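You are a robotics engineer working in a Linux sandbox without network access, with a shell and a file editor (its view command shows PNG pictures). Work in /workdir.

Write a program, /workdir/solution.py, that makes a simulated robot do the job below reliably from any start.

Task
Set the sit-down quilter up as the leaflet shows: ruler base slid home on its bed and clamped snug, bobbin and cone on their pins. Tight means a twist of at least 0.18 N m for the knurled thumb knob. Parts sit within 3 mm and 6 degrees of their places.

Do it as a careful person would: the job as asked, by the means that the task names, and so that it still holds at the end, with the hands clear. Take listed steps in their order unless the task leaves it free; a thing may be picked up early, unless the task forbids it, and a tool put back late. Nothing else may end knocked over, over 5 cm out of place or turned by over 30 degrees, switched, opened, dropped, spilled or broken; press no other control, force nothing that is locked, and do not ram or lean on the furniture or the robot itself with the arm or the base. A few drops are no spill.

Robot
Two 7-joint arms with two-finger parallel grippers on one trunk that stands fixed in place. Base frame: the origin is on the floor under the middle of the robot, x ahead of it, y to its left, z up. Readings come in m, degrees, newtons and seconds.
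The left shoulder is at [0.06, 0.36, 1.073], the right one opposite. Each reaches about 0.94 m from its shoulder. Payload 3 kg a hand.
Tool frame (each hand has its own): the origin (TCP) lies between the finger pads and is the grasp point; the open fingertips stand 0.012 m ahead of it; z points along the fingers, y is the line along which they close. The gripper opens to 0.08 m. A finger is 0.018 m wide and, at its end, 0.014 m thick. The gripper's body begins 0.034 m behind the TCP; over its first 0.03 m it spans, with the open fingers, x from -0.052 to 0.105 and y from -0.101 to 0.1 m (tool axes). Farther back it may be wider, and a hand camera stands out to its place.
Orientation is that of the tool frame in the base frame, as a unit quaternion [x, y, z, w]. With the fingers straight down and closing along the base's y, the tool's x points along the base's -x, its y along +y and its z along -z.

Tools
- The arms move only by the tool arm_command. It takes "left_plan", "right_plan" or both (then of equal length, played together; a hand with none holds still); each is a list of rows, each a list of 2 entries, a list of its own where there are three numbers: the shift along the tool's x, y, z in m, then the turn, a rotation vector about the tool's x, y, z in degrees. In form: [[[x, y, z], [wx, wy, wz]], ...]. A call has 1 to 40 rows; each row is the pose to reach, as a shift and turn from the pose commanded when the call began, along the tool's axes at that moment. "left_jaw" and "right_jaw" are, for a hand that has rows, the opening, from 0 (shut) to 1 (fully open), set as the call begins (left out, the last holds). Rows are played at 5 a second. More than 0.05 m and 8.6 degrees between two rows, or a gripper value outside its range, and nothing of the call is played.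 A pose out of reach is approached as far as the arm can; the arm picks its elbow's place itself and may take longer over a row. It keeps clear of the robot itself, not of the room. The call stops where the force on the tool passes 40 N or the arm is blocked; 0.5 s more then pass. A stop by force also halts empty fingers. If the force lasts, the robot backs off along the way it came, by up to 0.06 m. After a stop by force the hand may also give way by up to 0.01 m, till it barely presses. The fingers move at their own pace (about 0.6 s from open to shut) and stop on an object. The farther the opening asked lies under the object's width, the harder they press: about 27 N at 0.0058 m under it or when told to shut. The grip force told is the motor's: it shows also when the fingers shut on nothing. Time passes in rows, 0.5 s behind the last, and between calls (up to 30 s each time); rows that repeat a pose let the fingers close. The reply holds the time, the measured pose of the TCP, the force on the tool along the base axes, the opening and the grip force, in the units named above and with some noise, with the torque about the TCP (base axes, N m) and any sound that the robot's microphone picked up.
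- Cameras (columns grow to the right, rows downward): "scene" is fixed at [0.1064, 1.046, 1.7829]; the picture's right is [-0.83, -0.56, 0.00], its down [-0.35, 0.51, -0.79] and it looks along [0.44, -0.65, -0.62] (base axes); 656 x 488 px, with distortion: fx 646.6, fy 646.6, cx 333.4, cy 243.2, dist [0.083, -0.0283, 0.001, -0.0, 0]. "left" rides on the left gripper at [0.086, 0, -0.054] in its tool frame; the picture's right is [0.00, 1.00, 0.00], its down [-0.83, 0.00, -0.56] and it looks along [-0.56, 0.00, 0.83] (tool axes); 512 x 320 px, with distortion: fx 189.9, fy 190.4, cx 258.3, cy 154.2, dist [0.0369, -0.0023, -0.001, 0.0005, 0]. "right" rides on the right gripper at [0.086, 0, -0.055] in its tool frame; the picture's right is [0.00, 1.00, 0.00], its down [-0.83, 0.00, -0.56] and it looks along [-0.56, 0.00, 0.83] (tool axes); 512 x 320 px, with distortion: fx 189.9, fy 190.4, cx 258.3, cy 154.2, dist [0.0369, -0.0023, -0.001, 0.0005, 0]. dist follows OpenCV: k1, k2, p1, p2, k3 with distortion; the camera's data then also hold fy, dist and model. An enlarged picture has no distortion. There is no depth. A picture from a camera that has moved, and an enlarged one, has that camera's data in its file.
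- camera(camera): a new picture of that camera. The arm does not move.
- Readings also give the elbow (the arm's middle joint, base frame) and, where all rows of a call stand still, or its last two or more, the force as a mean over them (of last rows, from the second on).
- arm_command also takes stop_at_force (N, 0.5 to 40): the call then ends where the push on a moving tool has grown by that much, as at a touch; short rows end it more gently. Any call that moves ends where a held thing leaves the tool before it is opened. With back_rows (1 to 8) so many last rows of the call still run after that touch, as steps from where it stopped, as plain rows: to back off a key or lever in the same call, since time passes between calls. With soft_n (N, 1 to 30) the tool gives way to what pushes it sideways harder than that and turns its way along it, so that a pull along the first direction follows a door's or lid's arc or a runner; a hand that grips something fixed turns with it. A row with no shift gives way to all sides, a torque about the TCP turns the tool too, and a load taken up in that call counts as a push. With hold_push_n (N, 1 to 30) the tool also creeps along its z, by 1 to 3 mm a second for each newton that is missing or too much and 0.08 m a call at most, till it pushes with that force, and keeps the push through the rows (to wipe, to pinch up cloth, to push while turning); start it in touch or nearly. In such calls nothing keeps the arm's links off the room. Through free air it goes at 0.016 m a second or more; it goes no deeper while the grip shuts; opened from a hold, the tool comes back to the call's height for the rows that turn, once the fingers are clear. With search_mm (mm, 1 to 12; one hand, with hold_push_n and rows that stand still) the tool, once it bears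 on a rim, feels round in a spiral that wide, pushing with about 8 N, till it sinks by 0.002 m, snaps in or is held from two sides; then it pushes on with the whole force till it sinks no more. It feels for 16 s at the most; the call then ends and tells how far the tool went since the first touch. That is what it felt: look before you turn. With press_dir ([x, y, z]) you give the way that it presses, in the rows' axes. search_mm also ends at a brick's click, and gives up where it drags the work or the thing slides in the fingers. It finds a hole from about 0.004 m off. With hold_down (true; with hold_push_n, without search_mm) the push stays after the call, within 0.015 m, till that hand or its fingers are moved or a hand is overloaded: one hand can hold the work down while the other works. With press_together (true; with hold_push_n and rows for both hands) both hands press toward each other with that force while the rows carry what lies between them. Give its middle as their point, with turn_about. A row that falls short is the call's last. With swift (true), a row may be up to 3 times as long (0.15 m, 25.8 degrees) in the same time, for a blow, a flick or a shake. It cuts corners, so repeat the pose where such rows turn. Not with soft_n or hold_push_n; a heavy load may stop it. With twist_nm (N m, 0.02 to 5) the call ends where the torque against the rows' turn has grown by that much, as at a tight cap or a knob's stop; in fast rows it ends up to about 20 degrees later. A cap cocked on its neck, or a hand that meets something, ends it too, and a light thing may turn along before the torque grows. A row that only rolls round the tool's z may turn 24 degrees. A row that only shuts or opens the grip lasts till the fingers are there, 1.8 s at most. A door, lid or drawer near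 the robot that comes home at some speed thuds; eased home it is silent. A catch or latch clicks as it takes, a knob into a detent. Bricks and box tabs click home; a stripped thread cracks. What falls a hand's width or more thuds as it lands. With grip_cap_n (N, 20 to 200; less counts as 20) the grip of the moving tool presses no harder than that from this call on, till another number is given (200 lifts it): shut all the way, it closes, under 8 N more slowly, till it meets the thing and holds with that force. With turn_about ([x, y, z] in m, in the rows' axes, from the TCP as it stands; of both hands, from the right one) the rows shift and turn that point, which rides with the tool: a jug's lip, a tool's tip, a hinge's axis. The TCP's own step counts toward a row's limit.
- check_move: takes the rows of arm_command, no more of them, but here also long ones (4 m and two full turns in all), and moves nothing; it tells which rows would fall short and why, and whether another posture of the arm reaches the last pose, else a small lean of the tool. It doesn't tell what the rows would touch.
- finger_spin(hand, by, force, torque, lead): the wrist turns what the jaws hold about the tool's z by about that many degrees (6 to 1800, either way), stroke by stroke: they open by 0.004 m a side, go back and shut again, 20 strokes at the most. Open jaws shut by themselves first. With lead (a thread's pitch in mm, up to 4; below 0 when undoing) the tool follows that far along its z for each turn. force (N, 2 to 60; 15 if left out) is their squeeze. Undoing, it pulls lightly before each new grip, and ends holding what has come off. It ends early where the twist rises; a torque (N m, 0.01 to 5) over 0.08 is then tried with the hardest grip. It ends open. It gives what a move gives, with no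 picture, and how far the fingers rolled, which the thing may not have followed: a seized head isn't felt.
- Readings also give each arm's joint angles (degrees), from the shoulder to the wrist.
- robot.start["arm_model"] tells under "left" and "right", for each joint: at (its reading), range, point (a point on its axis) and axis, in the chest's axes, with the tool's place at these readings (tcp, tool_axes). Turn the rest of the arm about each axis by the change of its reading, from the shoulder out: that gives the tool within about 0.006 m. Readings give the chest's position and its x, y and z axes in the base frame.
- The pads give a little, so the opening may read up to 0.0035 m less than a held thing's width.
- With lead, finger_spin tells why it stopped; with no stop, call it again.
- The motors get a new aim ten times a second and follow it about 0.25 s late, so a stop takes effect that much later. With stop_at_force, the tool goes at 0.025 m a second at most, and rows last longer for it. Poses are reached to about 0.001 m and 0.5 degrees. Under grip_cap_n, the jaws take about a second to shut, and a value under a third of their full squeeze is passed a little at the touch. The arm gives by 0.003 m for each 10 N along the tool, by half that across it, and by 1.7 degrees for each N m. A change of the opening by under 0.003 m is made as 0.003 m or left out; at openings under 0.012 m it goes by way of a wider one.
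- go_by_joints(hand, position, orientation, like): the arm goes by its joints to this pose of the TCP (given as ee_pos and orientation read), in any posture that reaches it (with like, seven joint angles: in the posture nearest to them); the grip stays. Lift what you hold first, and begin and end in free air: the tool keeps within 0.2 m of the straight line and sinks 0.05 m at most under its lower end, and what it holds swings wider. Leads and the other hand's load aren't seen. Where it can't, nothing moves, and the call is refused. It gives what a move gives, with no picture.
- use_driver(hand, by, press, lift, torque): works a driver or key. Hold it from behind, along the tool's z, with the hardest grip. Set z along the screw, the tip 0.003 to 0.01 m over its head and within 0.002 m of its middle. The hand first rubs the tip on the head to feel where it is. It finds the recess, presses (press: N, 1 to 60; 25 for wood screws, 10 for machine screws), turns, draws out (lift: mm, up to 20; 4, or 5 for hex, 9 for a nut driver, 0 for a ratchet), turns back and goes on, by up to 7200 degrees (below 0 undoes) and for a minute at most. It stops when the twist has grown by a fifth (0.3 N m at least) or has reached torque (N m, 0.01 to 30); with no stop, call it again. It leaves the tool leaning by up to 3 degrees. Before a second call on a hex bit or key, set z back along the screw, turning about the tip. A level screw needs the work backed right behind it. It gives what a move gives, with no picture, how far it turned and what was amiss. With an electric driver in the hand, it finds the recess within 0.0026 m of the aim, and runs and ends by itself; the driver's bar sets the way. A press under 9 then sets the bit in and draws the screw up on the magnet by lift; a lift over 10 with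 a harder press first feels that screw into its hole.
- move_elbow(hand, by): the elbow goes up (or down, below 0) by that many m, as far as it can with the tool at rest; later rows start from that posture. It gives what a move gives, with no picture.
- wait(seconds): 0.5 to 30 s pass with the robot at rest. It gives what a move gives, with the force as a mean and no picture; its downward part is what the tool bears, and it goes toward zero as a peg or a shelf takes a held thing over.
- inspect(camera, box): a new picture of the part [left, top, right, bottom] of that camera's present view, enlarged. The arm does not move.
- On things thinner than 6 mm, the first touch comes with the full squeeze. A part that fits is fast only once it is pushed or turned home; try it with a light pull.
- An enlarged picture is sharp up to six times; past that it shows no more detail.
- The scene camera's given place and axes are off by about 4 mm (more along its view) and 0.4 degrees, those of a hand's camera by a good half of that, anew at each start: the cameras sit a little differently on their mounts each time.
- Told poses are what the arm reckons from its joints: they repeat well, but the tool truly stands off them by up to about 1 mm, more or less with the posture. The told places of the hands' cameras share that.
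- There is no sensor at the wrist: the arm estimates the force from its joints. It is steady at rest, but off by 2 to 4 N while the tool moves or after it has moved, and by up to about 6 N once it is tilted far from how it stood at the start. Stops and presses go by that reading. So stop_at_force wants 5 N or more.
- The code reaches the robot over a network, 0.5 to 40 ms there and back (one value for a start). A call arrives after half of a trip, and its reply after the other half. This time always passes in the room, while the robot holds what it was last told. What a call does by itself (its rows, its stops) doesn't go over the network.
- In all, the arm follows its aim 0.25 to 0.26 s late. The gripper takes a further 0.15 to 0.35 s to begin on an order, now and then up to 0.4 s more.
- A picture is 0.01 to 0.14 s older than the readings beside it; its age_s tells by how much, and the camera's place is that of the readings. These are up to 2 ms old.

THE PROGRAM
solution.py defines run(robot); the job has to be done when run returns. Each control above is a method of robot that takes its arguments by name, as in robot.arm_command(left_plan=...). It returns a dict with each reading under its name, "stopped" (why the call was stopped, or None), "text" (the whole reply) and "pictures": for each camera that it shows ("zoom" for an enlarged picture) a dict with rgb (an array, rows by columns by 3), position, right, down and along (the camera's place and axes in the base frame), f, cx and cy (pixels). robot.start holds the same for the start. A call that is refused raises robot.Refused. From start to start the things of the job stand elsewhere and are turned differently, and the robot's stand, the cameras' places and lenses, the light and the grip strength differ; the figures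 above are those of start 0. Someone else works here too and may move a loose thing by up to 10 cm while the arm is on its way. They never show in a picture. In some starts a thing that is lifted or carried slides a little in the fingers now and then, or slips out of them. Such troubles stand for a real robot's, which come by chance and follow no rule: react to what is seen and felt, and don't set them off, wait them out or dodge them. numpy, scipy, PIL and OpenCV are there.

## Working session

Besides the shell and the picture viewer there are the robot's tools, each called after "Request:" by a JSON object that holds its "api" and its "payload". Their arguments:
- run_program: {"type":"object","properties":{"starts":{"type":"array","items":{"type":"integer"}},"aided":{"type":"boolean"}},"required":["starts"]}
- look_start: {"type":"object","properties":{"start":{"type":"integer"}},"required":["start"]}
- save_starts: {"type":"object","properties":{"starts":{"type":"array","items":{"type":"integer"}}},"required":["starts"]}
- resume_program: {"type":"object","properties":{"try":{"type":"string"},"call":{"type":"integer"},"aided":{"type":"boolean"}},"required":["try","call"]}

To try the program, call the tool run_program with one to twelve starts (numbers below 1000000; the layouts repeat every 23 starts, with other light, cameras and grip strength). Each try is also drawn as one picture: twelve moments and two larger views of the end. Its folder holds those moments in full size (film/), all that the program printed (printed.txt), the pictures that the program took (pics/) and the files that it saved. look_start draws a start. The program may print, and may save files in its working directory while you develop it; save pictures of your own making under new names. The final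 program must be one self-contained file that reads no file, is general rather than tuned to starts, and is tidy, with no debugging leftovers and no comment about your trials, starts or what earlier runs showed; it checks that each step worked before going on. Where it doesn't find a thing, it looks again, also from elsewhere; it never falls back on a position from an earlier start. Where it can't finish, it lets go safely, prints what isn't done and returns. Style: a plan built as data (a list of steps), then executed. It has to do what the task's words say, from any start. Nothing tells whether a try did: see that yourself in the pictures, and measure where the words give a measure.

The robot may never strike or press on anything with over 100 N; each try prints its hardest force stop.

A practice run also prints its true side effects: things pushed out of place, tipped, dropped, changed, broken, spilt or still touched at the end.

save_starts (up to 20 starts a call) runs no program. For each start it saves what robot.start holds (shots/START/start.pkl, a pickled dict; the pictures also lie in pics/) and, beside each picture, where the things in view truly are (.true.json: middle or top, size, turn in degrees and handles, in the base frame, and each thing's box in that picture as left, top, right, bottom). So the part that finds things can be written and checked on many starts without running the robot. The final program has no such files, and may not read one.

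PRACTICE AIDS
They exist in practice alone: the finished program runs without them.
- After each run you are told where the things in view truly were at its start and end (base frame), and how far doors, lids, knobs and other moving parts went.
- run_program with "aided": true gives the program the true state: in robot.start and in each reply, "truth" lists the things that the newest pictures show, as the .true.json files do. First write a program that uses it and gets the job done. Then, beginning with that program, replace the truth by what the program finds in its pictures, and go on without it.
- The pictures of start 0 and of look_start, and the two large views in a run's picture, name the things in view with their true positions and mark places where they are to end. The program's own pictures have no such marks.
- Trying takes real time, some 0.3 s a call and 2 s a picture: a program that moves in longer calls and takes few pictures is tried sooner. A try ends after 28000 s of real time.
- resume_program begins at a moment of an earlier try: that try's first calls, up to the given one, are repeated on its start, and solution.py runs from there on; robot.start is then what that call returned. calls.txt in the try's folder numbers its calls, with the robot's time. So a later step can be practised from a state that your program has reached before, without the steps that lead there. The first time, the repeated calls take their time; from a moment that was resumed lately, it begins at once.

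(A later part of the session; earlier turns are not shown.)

View /workdir/pics/a.png

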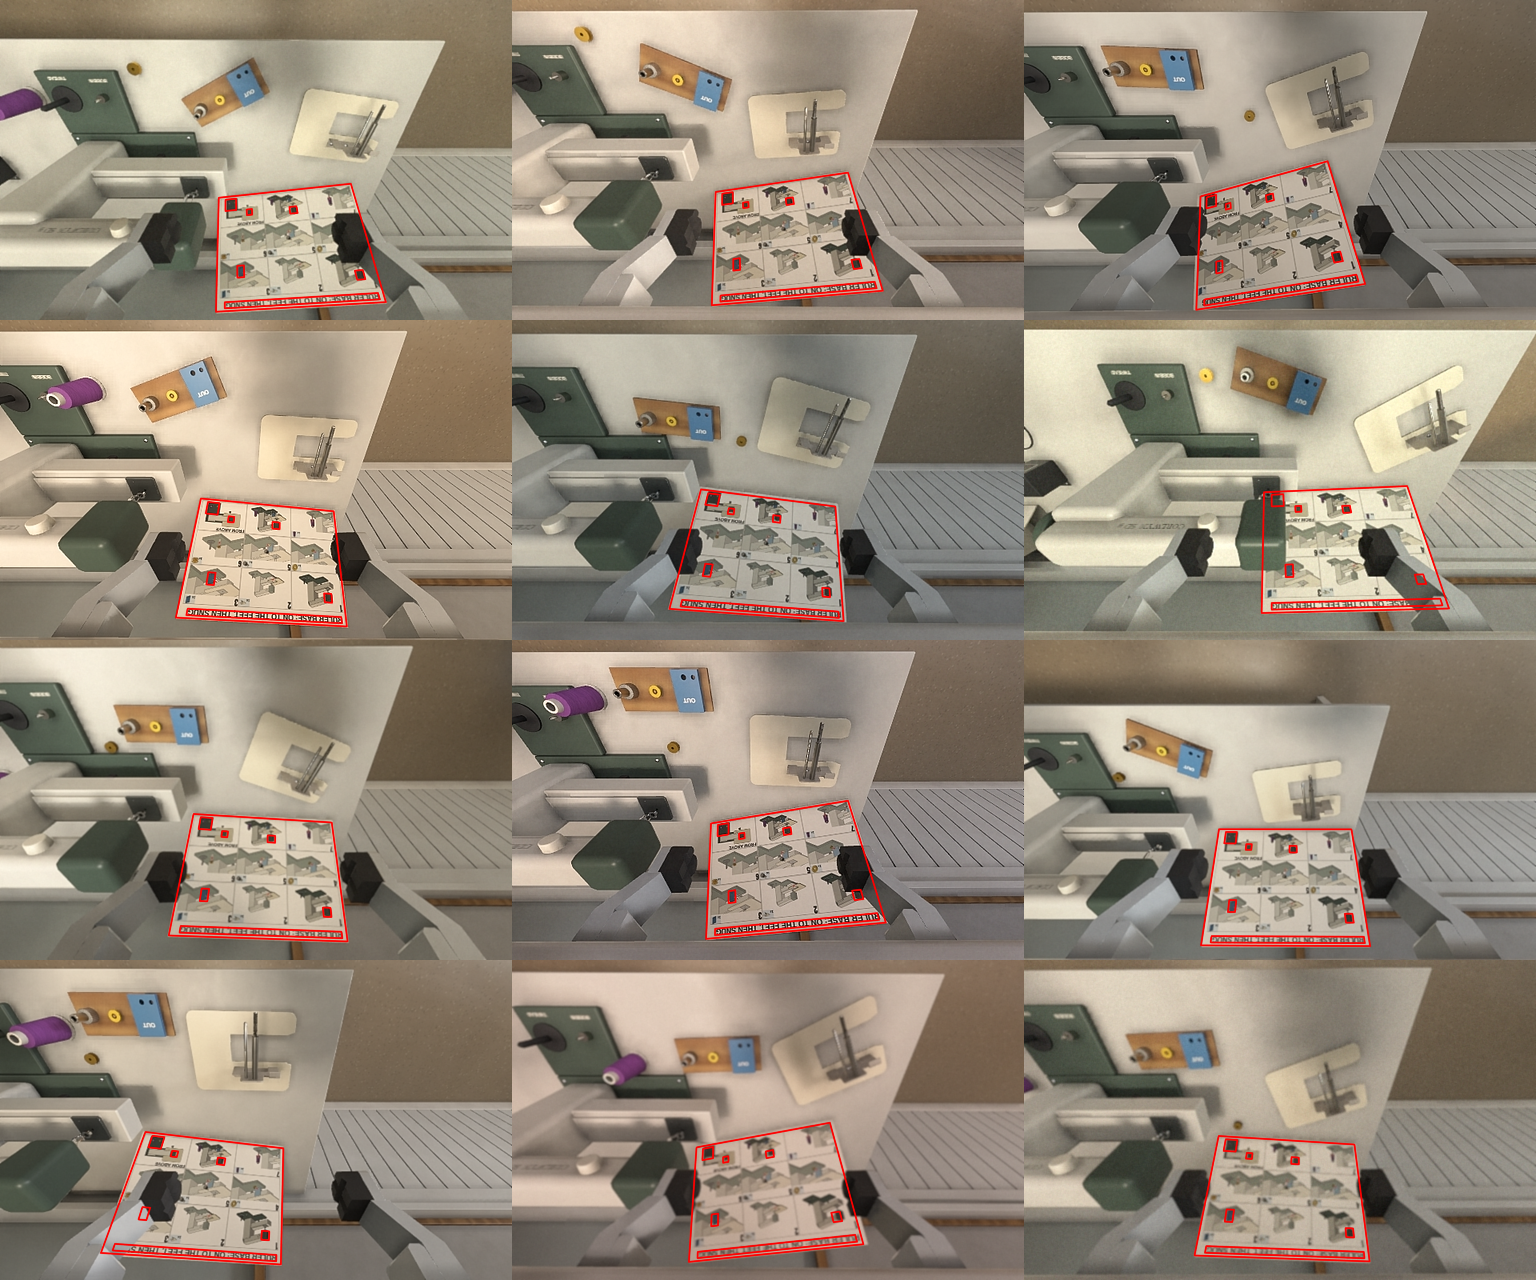

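```bash
cd /workdir/dev; wc -l *.py | tail -40; cat a_geom.py b_kin.py c_vis.py
```

```text
    26 t10.py
    20 t11.py
    21 t12.py
     9 t13.py
    12 t14.py
    17 t15.py
    12 t16.py
    20 t2.py
    14 t20.py
     4 t21.py
    27 t22.py
    16 t23.py
     6 t24.py
     5 t25.py
    15 t26.py
    19 t27.py
    13 t28.py
     2 t29.py
    14 t3.py
     4 t30.py
     7 t31.py
    19 t32.py
    16 t33.py
    14 t34.py
    18 t35.py
    12 t36.py
     3 t37.py
     8 t4.py
     9 t40.py
     9 t41.py
    15 t42.py
     8 t43.py
    46 t5.py
    17 t6.py
     6 t7.py
    78 t8.py
    13 t9.py
    27 x0.py
    11 y0.py
  3240 total
"""Set up the sit-down quilter: ruler base, clamp jaw, washer, knob, bobbin, cone."""
import heapq
import itertools

import cv2
import numpy as np
from scipy import ndimage
from scipy.spatial.transform import Rotation

# ---------------------------------------------------------------- geometry

X, Y, Z = np.eye(3)
inv = np.linalg.inv
norm = np.linalg.norm


def vec(*values):
    return np.array(values, float)


def unit(v):
    v = np.asarray(v, float)
    return v / norm(v, axis=-1, keepdims=True)


def frame(rotation=np.eye(3), origin=(0, 0, 0)):
    pose = np.eye(4)
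    pose[:3, :3], pose[:3, 3] = rotation, origin
    return pose


def shift(x=0.0, y=0.0, z=0.0):
    return frame(origin=(x, y, z))


def turn(axis, degrees):
    return frame(Rotation.from_rotvec(np.asarray(axis, float) * degrees, degrees=True).as_matrix())


def on_plane(x, y, z, yaw=0.0):
    return shift(x, y, z) @ turn(Z, yaw)


def aimed(origin, z_axis, x_hint):
    """The frame at origin with the given z axis and its x axis toward x_hint."""
    z_axis = unit(z_axis)
    x_axis = unit(x_hint - z_axis * (z_axis @ x_hint))
    return frame(np.c_[x_axis, np.cross(z_axis, x_axis), z_axis], origin)


def moved(pose, by):
    """The pose shifted along the base axes."""
    return frame(pose[:3, :3], pose[:3, 3] + by)


def apply(pose, points):
    return np.asarray(points, float) @ pose[:3, :3].T + pose[:3, 3]


def yaw_of(pose):
    return np.degrees(np.arctan2(pose[1, 0], pose[0, 0]))


def wrap(degrees):
    return (degrees + 180.0) % 360.0 - 180.0


def angle_between(a, b):
    return np.degrees(np.arccos(np.clip(unit(a) @ unit(b), -1, 1)))


def rotation_to(a, b):
    """Rotation vector (degrees, in a's axes) that takes pose a to pose b."""
    return Rotation.from_matrix(a[:3, :3].T @ b[:3, :3]).as_rotvec(degrees=True)


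def apart(a, b):
    return norm(a[:3, 3] - b[:3, 3]), norm(rotation_to(a, b))


def between(a, b, step, degrees):
    """Poses on the straight way from a to b, without a."""
    way, spin = b[:3, 3] - a[:3, 3], rotation_to(a, b)
    count = int(max(1, np.ceil(norm(way) / step), np.ceil(norm(spin) / degrees)))
    return [moved(a @ turn(spin, i / count), way * i / count) for i in range(1, count + 1)]


def swept(a, b, points, long_way):
    """Poses that pass through the points while they turn about the vertical and lean over from a to b."""
    x, y, z, w = Rotation.from_matrix(b[:3, :3] @ a[:3, :3].T).as_quat()
    yaw = wrap(2 * np.degrees(np.arctan2(z, w)))
    yaw -= 360 * np.sign(yaw) * long_way
    lean = rotation_to(a, turn(Z, -yaw) @ b)
    lengths = np.r_[0, np.cumsum(norm(np.diff(points, axis=0), axis=1) + 1e-9)]
    shares = np.linspace(0, 1, int(max(lengths[-1] / 0.05, np.hypot(yaw, norm(lean)) / 15)) + 2)
    return [frame((turn(Z, k * yaw) @ a @ turn(lean, k))[:3, :3],
                  [np.interp(k * lengths[-1], lengths, axis) for axis in np.transpose(points)]) for k in shares]


# ---------------------------------------------------------------- arm model

UPPER_ARM, ELBOW_OFFSET, FOREARM, WRIST_OFFSET, WRIST_TO_TCP = 0.316, 0.0825, 0.384, 0.088, 0.207
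LINKS = [(0, 0, 0), (0, 0, -90), (0, UPPER_ARM, 90), (ELBOW_OFFSET, 0, 90),
         (-ELBOW_OFFSET, FOREARM, -90), (0, 0, 90), (WRIST_OFFSET, WRIST_TO_TCP, 90)]
LINK_FRAMES = [turn(X, twist) @ shift(a, 0, d) for a, d, twist in LINKS]
JOINT_SIGN = vec(1, 1, 1, -1, 1, -1, 1)
JOINT_ZERO = vec(0, 0, 0, 0, 0, 180, 180)
# Balls that cover the links: link, centre in its frame, radius.
ARM_BALLS = np.array(
    [(1, 0, -0.12, 0, 0.062), (1, 0, -0.18, 0, 0.06), (2, 0, 0, -0.08, 0.06),
     (2, 0.08, 0.05, 0, 0.06), (3, 0, 0, 0.055, 0.06), (3, -0.08, 0.07, 0, 0.06),
     (4, 0, 0, -0.24, 0.058), (4, 0, 0.04, -0.18, 0.052), (4, 0, 0.08, -0.13, 0.036),
     (4, 0, 0.09, -0.08, 0.036), (4, 0, 0.082, 0, 0.052), (4, 0, 0.04, 0, 0.054),
     (5, 0, 0, 0.005, 0.052), (5, 0.045, 0, 0, 0.05), (5, 0.088, 0.04, 0, 0.048),
     (5, 0.088, 0, 0, 0.048), (5, 0.088, -0.035, 0, 0.046)])


def hand_balls(opening):
    """Balls (centre in the tool frame, radius) that cover a hand."""
    balls = [(0, y, z, r) for y in np.linspace(-0.082, 0.082, 11)
             for z, r in ((-0.053, 0.021), (-0.069, 0.021), (-0.085, 0.021))]
    balls += [(0, 0, -0.115, 0.034), (0, 0, -0.14, 0.045)]
    balls += [(-0.04, y, z, 0.0135) for y in (-0.006, 0.006) for z in (-0.052, -0.072)]
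    balls += [(0.0905, 0, -0.061, 0.021), (0.065, 0, -0.075, 0.011), (0.048, 0, -0.084, 0.011),
              (0.03, 0, -0.093, 0.011)]
    for side in (-1, 1):
        y = opening / 2
        balls += [(0, side * 0.045, -0.125, 0.03), (0, side * 0.07, -0.12, 0.022), (0, side * 0.09, -0.11, 0.012)]
        balls += [(x, side * (y + 0.007), z, 0.0068) for x in (-0.003, 0.003) for z in (0.0052, -0.003)]
        balls += [(0, side * (y + 0.012), -0.015, 0.009), (0, side * (y + 0.016), -0.028, 0.011)]
    return np.array(balls)


class Kinematics:
    """One arm. The left one is worked out as the mirror image of the right one."""

    def __init__(self, start, side):
        model = start["arm_model"][side]
        self.outward = 1 if side == "left" else -1
        self.mirror = np.diag([1.0, -self.outward, 1.0, 1.0])
        chest = frame(np.transpose(start["chest axes"]), start["chest position"])
        self.shoulder = chest @ shift(*model["point"][0])
        self.low, self.high = np.array(model["range"]).T

    def frames(self, joints):
        """Link frames (n, 7, 4, 4), unmirrored and from the shoulder, for joint readings (n, 7)."""
        angles = np.radians(np.atleast_2d(joints) * JOINT_SIGN + JOINT_ZERO)
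        spin = np.tile(np.eye(4), angles.shape + (1, 1))
        spin[..., 0, 0] = spin[..., 1, 1] = np.cos(angles)
        spin[..., 1, 0] = np.sin(angles)
        spin[..., 0, 1] = -spin[..., 1, 0]
        chain = itertools.accumulate((LINK_FRAMES[i] @ spin[:, i] for i in range(7)), np.matmul)
        return np.stack(list(chain), 1)

    def tool(self, joints):
        return self.shoulder @ self.mirror @ self.frames(joints)[:, 6] @ self.mirror

    def local(self, pose):
        return self.mirror @ inv(self.shoulder) @ pose @ self.mirror

    def balls(self, joints):
        """Centres (n, k, 3) of the arm's balls in the base frame."""
        links = (self.shoulder @ self.mirror @ self.frames(joints))[:, ARM_BALLS[:, 0].astype(int)]
        return np.einsum("nkij,kj->nki", links[..., :3, :3], ARM_BALLS[:, 1:4]) + links[..., :3, 3]

    def margin(self, joints):
        """Degrees left to the nearest joint limit or to the stretched elbow."""
        joints = np.atleast_2d(joints)
        return np.minimum(np.minimum(joints - self.low, self.high - joints).min(1), joints[:, 3] - 27)

    def solutions(self, pose, step=6.0):
        """All postures that reach the pose, for a sweep of the last joint."""
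        goal = self.local(pose)
        last = np.arange(self.low[6] + step / 2, self.high[6], step)
        angle = np.radians(last + JOINT_ZERO[6])[:, None]
        x6 = np.cos(angle) * goal[:3, 0] - np.sin(angle) * goal[:3, 1]
        z6 = np.cross(x6, -goal[:3, 2])
        wrist = goal[:3, 3] - WRIST_TO_TCP * goal[:3, 2] - WRIST_OFFSET * x6
        reach, line = norm(wrist, axis=1), unit(wrist)
        upper, lower = np.hypot(UPPER_ARM, ELBOW_OFFSET), np.hypot(FOREARM, ELBOW_OFFSET)
        flat = line - z6 * np.sum(line * z6, 1)[:, None]
        found = []
        with np.errstate(invalid="ignore"):
            at_elbow = np.arccos((upper ** 2 + lower ** 2 - reach ** 2) / (2 * upper * lower))
            bend = np.pi - at_elbow + np.arctan(ELBOW_OFFSET / UPPER_ARM) + np.arctan(ELBOW_OFFSET / FOREARM)
            lean = (np.arccos((lower ** 2 + reach ** 2 - upper ** 2) / (2 * lower * reach))
                    + np.arctan(ELBOW_OFFSET / FOREARM))
            swing = np.arccos(np.cos(lean) / norm(flat, axis=1))[:, None]
            for way, back in itertools.product((1, -1), (1, -1)):
                z5 = np.cos(swing) * unit(flat) + way * np.sin(swing) * np.cross(z6, unit(flat))
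                y3 = unit(np.cross(line, z5))
                z3 = np.cos(bend)[:, None] * z5 - np.sin(bend)[:, None] * np.cross(y3, z5)
                q1 = np.arctan2(back * z3[:, 1], back * z3[:, 0])
                y1 = np.c_[-np.sin(q1), np.cos(q1), 0 * q1]
                raw = np.c_[q1, back * np.arccos(z3[:, 2]), signed(y1, y3, z3), -bend,
                            signed(y3, -z6, z5), signed(np.cross(z5, z6), x6, z6), angle]
                joints = (np.degrees(raw) - JOINT_ZERO) * JOINT_SIGN
                found.append((joints - self.low) % 360 + self.low)
            found = np.vstack(found)
            return found[self.margin(found) > 0]

    def follow(self, joints, poses):
        """Postures (n, steps, 7) that n starting postures pass when the tool follows the poses."""
        joints = np.array(np.atleast_2d(joints), float)
        passed = []
        for pose in poses:
            goal = self.local(pose)
            for _ in range(3):
                links = self.frames(joints)
                axes, tip = links[:, :, :3, 2], links[:, 6]
                slide = np.cross(axes, tip[:, None, :3, 3] - links[:, :, :3, 3])
                jacobian = np.concatenate([slide, 0.3 * axes], 2) * JOINT_SIGN[:, None]
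                spin = 0.5 * np.cross(tip[:, :3, :3], goal[:3, :3], axis=-2).sum(-1)
                error = np.c_[goal[:3, 3] - tip[:, :3, 3], 0.3 * spin]
                square = jacobian.transpose(0, 2, 1) @ jacobian + 1e-4 * np.eye(6)
                joints += np.degrees(jacobian @ np.linalg.solve(square, error[..., None]))[..., 0]
            passed.append(joints.copy())
        return np.stack(passed, 1)


def signed(a, b, axis):
    return np.arctan2(np.sum(np.cross(a, b) * axis, -1), np.sum(a * b, -1))


# ---------------------------------------------------------------- shapes

class Block:
    """A box, or with corner = its half width a cylinder: for clearances and lines of sight."""

    def __init__(self, low, high, corner=0.0, pose=np.eye(4)):
        low, high = np.minimum(low, high), np.maximum(low, high)
        self.pose, self.half, self.corner = pose @ shift(*(low + high) / 2), (high - low) / 2, corner
        up = np.abs(self.pose[2, :3])
        extent = up @ (self.half - (corner, corner, 0)) + corner * norm(up[:2])
        self.bottom, self.top = self.pose[2, 3] - extent, self.pose[2, 3] + extent

    def at(self, pose):
        return Block(-self.half, self.half, self.corner, pose @ self.pose)

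    def distance(self, points):
        over = np.abs(apply(inv(self.pose), points)) - self.half
        flat = over[..., :2] + self.corner
        side = norm(np.maximum(flat, 0), axis=-1) + np.minimum(flat.max(-1), 0) - self.corner
        both = np.stack([side, over[..., 2]], -1)
        return norm(np.maximum(both, 0), axis=-1) + np.minimum(both.max(-1), 0)

    def hides(self, eye, points):
        start = apply(inv(self.pose), eye)
        way = apply(inv(self.pose), points) - start + 1e-12
        a, b = (-self.half - start) / way, (self.half - start) / way
        enter, leave = np.minimum(a, b).max(-1), np.maximum(a, b).min(-1)
        return (np.minimum(leave, 1) - np.maximum(enter, 0)) * norm(way, axis=-1) > 0.0002


def post(radius, bottom, top, pose=np.eye(4)):
    return Block((-radius, -radius, bottom), (radius, radius, top), radius, pose)


def prism(corners, bottom, top):
    """A solid between two rings of points; the corners go counter-clockwise."""
    return np.array([[(x, y, z) for x, y in corners] for z in (bottom, top)])


def round_solid(radius, bottom, top, top_radius=None, at=(0, 0)):
    angles = np.linspace(0, 2 * np.pi, 48, endpoint=False)
    ring = np.c_[np.cos(angles), np.sin(angles)]
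    return np.array([np.c_[ring * r + at, np.full(48, z)]
                     for r, z in ((radius, bottom), (top_radius or radius, top))])


def rounded(corners, radii):
    """The outline with its right-angled corners rounded off."""
    corners, outline = np.array(corners, float), []
    for i, radius in enumerate(np.broadcast_to(radii, len(corners))):
        back, on = unit(corners[i - 1] - corners[i]), unit(corners[(i + 1) % len(corners)] - corners[i])
        angles = np.linspace(0, np.pi / 2, 7 if radius else 1)
        outline += [corners[i] + radius * (back * (1 - np.sin(a)) + on * (1 - np.cos(a))) for a in angles]
    return outline


def rectangle(x0, y0, x1, y1):
    return [(x0, y0), (x1, y0), (x1, y1), (x0, y1)]


# ---------------------------------------------------------------- pictures

class View:
    """An undistorted picture with the pose of its camera."""

    def __init__(self, picture, pose, hiders=()):
        self.rgb = np.asarray(picture["rgb"], np.float32)
        self.f, self.centre = picture["f"], vec(picture["cx"], picture["cy"])
        self.pose, self.eye, self.hiders = pose, pose[:3, 3], list(hiders)
        self.size = vec(*self.rgb.shape[1::-1])
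        self.cache = {}

    def depth(self, points):
        return (points - self.eye) @ self.pose[:3, 2]

    def project(self, points):
        local = (points - self.eye) @ self.pose[:3, :3]
        return self.f * local[..., :2] / np.maximum(local[..., 2:], 1e-3) + self.centre

    def rays(self, pixels):
        flat = (np.asarray(pixels, float) - self.centre) / self.f
        return np.concatenate([flat, np.ones(flat.shape[:-1] + (1,))], -1) @ self.pose[:3, :3].T

    def at_height(self, pixels, z):
        rays = self.rays(pixels)
        return self.eye + rays * (z - self.eye[2]) / np.minimum(rays[..., 2:], -1e-3)

    def shows(self, points, hiders=(), border=3):
        pixels = self.project(points)
        seen = np.all((pixels > border) & (pixels < self.size - 1 - border), -1)
        for block in self.hiders + list(hiders):
            seen &= ~block.hides(self.eye, points)
        return seen

    def layer(self, tint, blur):
        """The picture, or one tint of it, smoothed."""
        key = tint, round(max(blur, 0.7), 1)
        if key not in self.cache:
            smooth = cv2.GaussianBlur(self.rgb, (0, 0), key[1])
            self.cache[key] = smooth if tint is None else tint(*np.moveaxis(smooth + 6, -1, 0))
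        return self.cache[key]

    def sample(self, tint, blur, pixels):
        pixels = np.asarray(pixels, np.float32)
        return cv2.remap(self.layer(tint, blur), pixels[..., 0], pixels[..., 1], cv2.INTER_LINEAR,
                         borderMode=cv2.BORDER_REPLICATE)


def dark(r, g, b):
    return -0.3 * np.log(r + g + b)


def bright(r, g, b):
    return -dark(r, g, b)


def busy(r, g, b):
    return 4 * np.hypot(*np.gradient(dark(r, g, b)))


def cream(r, g, b):
    return 4 * (1.6 * g - 0.6 * r - b) / (r + g + b) + 0.5 * bright(r, g, b)


def blue(r, g, b):
    return (b - r) / (r + g + b)


def unblue(r, g, b):
    return dark(r, g, b) - blue(r, g, b)


def yellow(r, g, b):
    return (3 * g - r - 2 * b) / (r + g + b) / 2


def brassy(r, g, b):
    return (r - b) / (r + g + b)


def purple(r, g, b):
    return (r + b - 2 * g) / (r + g + b)


class Outline:
    """The silhouette of some solids. The tint is stronger within it; None is any contrast."""

    def __init__(self, solids, tint, hiders=(), keep=None):
        self.solids, self.tint, self.hiders, self.keep = solids, tint, hiders, keep

    def edges(self, pose, view, spacing):
        """Points of the outline (the thing's frame) and its outward normals in the picture."""
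        eye = apply(inv(pose), view.eye)
        mask = np.zeros(view.rgb.shape[:2], np.uint8)
        starts, ends = [], []
        for low, high in self.solids:
            low_next, high_next = np.roll(low, -1, 0), np.roll(high, -1, 0)
            up = np.cross(low, low_next).sum(0)
            side = np.sum(np.cross(low_next - low, high - low) * (eye - low), 1) > 0
            for a, b, contour in ((low, low_next, side != (up @ (eye - low[0]) < 0)),
                                  (high, high_next, side != (up @ (eye - high[0]) > 0)),
                                  (low, high, side != np.roll(side, 1))):
                starts.append(a[contour])
                ends.append(b[contour])
            for face in [low, high, *np.stack([low, low_next, high_next, high], 1)]:
                corners = np.clip(view.project(apply(pose, face)), -4000, 4000)
                cv2.fillPoly(mask, [np.round(corners * 8).astype(np.int32)], 1, shift=3)
        points, normals = sample_lines(np.vstack(starts), np.vstack(ends), pose, view, spacing)
        pixels = view.project(apply(pose, points))
        ahead, behind = (ndimage.map_coordinates(mask, (pixels + way * normals).T[::-1], order=0).astype(int)
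                         for way in (2, -2))
        keep = (ahead != behind) & (self.keep(points) if self.keep else True)
        return points[keep], (normals * (behind - ahead)[:, None])[keep]


class Lines:
    """Straight edges, each as its two ends and a direction that leads away from the tint."""

    def __init__(self, lines, tint, hiders=()):
        self.lines, self.tint, self.hiders = np.array(lines, float), tint, hiders

    def edges(self, pose, view, spacing):
        found = []
        for start, end, outward in self.lines:
            points, normals = sample_lines(start[None], end[None], pose, view, spacing)
            away = view.project(apply(pose, points + 1e-4 * outward)) - view.project(apply(pose, points))
            found.append((points, normals * np.sign(np.sum(away * normals, 1))[:, None]))
        return tuple(np.vstack(part) for part in zip(*found))


def sample_lines(starts, ends, pose, view, spacing):
    way = view.project(apply(pose, ends)) - view.project(apply(pose, starts)) + 1e-9
    total = np.r_[0, np.cumsum(np.minimum(norm(way, axis=1), 1500))]
    along = np.interp(np.arange(spacing / 2, total[-1], spacing), total, np.arange(len(total)))
    line = along.astype(int)
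    points = starts[line] + (ends - starts)[line] * (along - line)[:, None]
    return points, unit(way[line])[:, ::-1] * (1, -1)


def visible_edges(feature, pose, view, spacing, hiders):
    points, normals = feature.edges(pose, view, spacing)
    seen = view.shows(apply(pose, points), [block.at(pose) for block in feature.hiders] + list(hiders))
    return points[seen], normals[seen]


def find_edges(view, tint, pixels, normals, reach):
    """For each point, how far along its normal an edge lies (pixels), and how clear it is (0 to 1)."""
    step = max(reach / 8, 0.5)
    offsets = np.arange(-round(reach / step) - 2, round(reach / step) + 3) * step
    across = normals[:, None, ::-1] * (1, -1) * max(1.5, step)
    line = pixels[:, None] + offsets[:, None] * normals[:, None]
    colour = sum(view.sample(None, step, line + k * across) for k in (-1, 0, 1)) / 3
    contrast = norm(colour[:, 2:] - colour[:, :-2], axis=-1) / (colour[:, 1:-1].mean(-1) + 40) / 4
    slope = contrast
    if tint is not None:
        strength = sum(view.sample(tint, step, line + k * across) for k in (-1, 0, 1)) / 3
        slope = np.maximum(strength[:, :-2] - strength[:, 2:], 0)
    peak = (slope[:, 1:-1] >= slope[:, :-2]) & (slope[:, 1:-1] >= slope[:, 2:])
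    best = np.argmax(peak * slope[:, 1:-1] * np.exp(-0.7 * (offsets[2:-2] / reach) ** 2), 1) + 1
    rows = np.arange(len(pixels))
    clear = np.clip(peak[rows, best - 1] * slope[rows, best] / (0.02 * min(step, 1)), 0, 1)
    if step <= 0.5:
        near = np.clip(best[:, None] + np.arange(-2, 3), 1, slope.shape[1] - 2)
        best, slope = near[rows, np.argmax(contrast[rows[:, None], near], 1)], contrast
    before, at, after = (slope[rows, best + k] for k in (-1, 0, 1))
    fraction = np.clip(0.5 * (after - before) / np.maximum(2 * at - before - after, 1e-9), -0.5, 0.5)
    return offsets[best + 1] + fraction * step, clear


def fit(features, pose, views, freedom, reach=0.004, hiders=(), about=None):
    """Refines a pose on the edges in the views.

    freedom is how far it may be off: three lengths and three angles, along and about the axes of a frame
    (upright at the pose if none is given). Returns the pose and the share of its outline that is borne out.
    """
    prior = 1 / np.maximum(np.r_[freedom[:3], np.radians(freedom[3:])], 1e-7) ** 2
    first = carrier = shift(*pose[:3, 3]) if about is None else about
    seat, share = inv(first) @ pose, 0.0
    for scale in (1, 1, 0.6, 0.35, 0.2, 0, 0):
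        slopes, errors, weights, widths = [], [], [], []
        for view, feature in itertools.product(views, features):
            points, normals = visible_edges(feature, pose, view, 4, hiders)
            if not len(points):
                continue
            world = apply(pose, points)
            width = max(2.5, scale * reach * view.f / np.median(view.depth(world)))
            pixels = view.project(world)
            error, clear = find_edges(view, feature.tint, pixels, normals, width)
            local = np.c_[normals, -np.sum(normals * (pixels - view.centre), 1) / view.f]
            pull = (local * view.f / view.depth(world)[:, None]) @ view.pose[:3, :3].T @ carrier[:3, :3]
            slopes.append(np.c_[pull, np.cross(apply(seat, points), pull)])
            errors.append(error)
            weights.append(clear)
            widths.append(np.full(len(error), width))
        if sum(map(len, errors)) < 12:
            return first @ seat, 0.0
        slopes, errors, weights, widths = map(np.concatenate, (slopes, errors, weights, widths))
        off = np.r_[apply(inv(first), carrier[:3, 3]), np.radians(rotation_to(first, carrier))]
        change = np.zeros(6)
        for tolerance in (1.0, 0.5, 0.3, 0.25):
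            weight = weights / (1 + ((errors - slopes @ change) / (tolerance * widths)) ** 2) ** 2 / widths ** 2
            change = np.linalg.solve(slopes.T * weight @ slopes + np.diag(prior),
                                     slopes.T @ (weight * errors) - prior * off)
        carrier = carrier @ shift(*change[:3]) @ turn(change[3:], np.degrees(1))
        pose = carrier @ seat
        share = np.mean(weights * (np.abs(errors - slopes @ change) < 1.3))
    return pose, share


def level(length, height=0.0, yaw=0.0, lean=0.0):
    """The freedom of a thing that stands on something."""
    return vec(length, length, height, lean, lean, yaw)


def scan(features, views, rests, offsets, width, hiders=()):
    """The best of the rest poses shifted by any of the offsets, as (score, pose)."""
    best = 0.0, rests[0]
    for rest in rests:
        total, count = np.zeros(len(offsets)), 0
        for view, feature in itertools.product(views, features):
            span = width * view.f / norm(rests[0][:3, 3] - view.eye)
            points, normals = feature.edges(rest, view, 1.5 * span)
            world = apply(rest, points)
            seen = np.ones(len(points), bool)
            for block in [block.at(rest) for block in feature.hiders] + list(hiders):
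                seen &= ~block.hides(view.eye, world)
            if not seen.any():
                continue
            pixels = view.project(world[seen] + offsets[:, None])
            inner, outer = (view.sample(feature.tint, span / 2, pixels + way * normals[seen])
                            for way in (-span, span))
            step = norm(inner - outer, axis=-1) / 600 if feature.tint is None else inner - outer
            inside = np.all((pixels > 0) & (pixels < view.size), -1)
            total, count = total + (np.tanh(step / 0.06) * inside).sum(1), count + seen.sum()
        if count and total.max() / count > best[0]:
            best = total.max() / count, moved(rest, offsets[total.argmax()])
    return best


def grid(*ranges):
    """All combinations of (first, last, step) along x, y and z."""
    return np.array(list(itertools.product(*(np.arange(a, b + 1e-9, step) for a, b, step in ranges))))


def camera_pose(picture):
    return frame(Rotation.from_matrix(np.c_[picture["right"], picture["down"], picture["along"]]).as_matrix(),
                 picture["position"])
```

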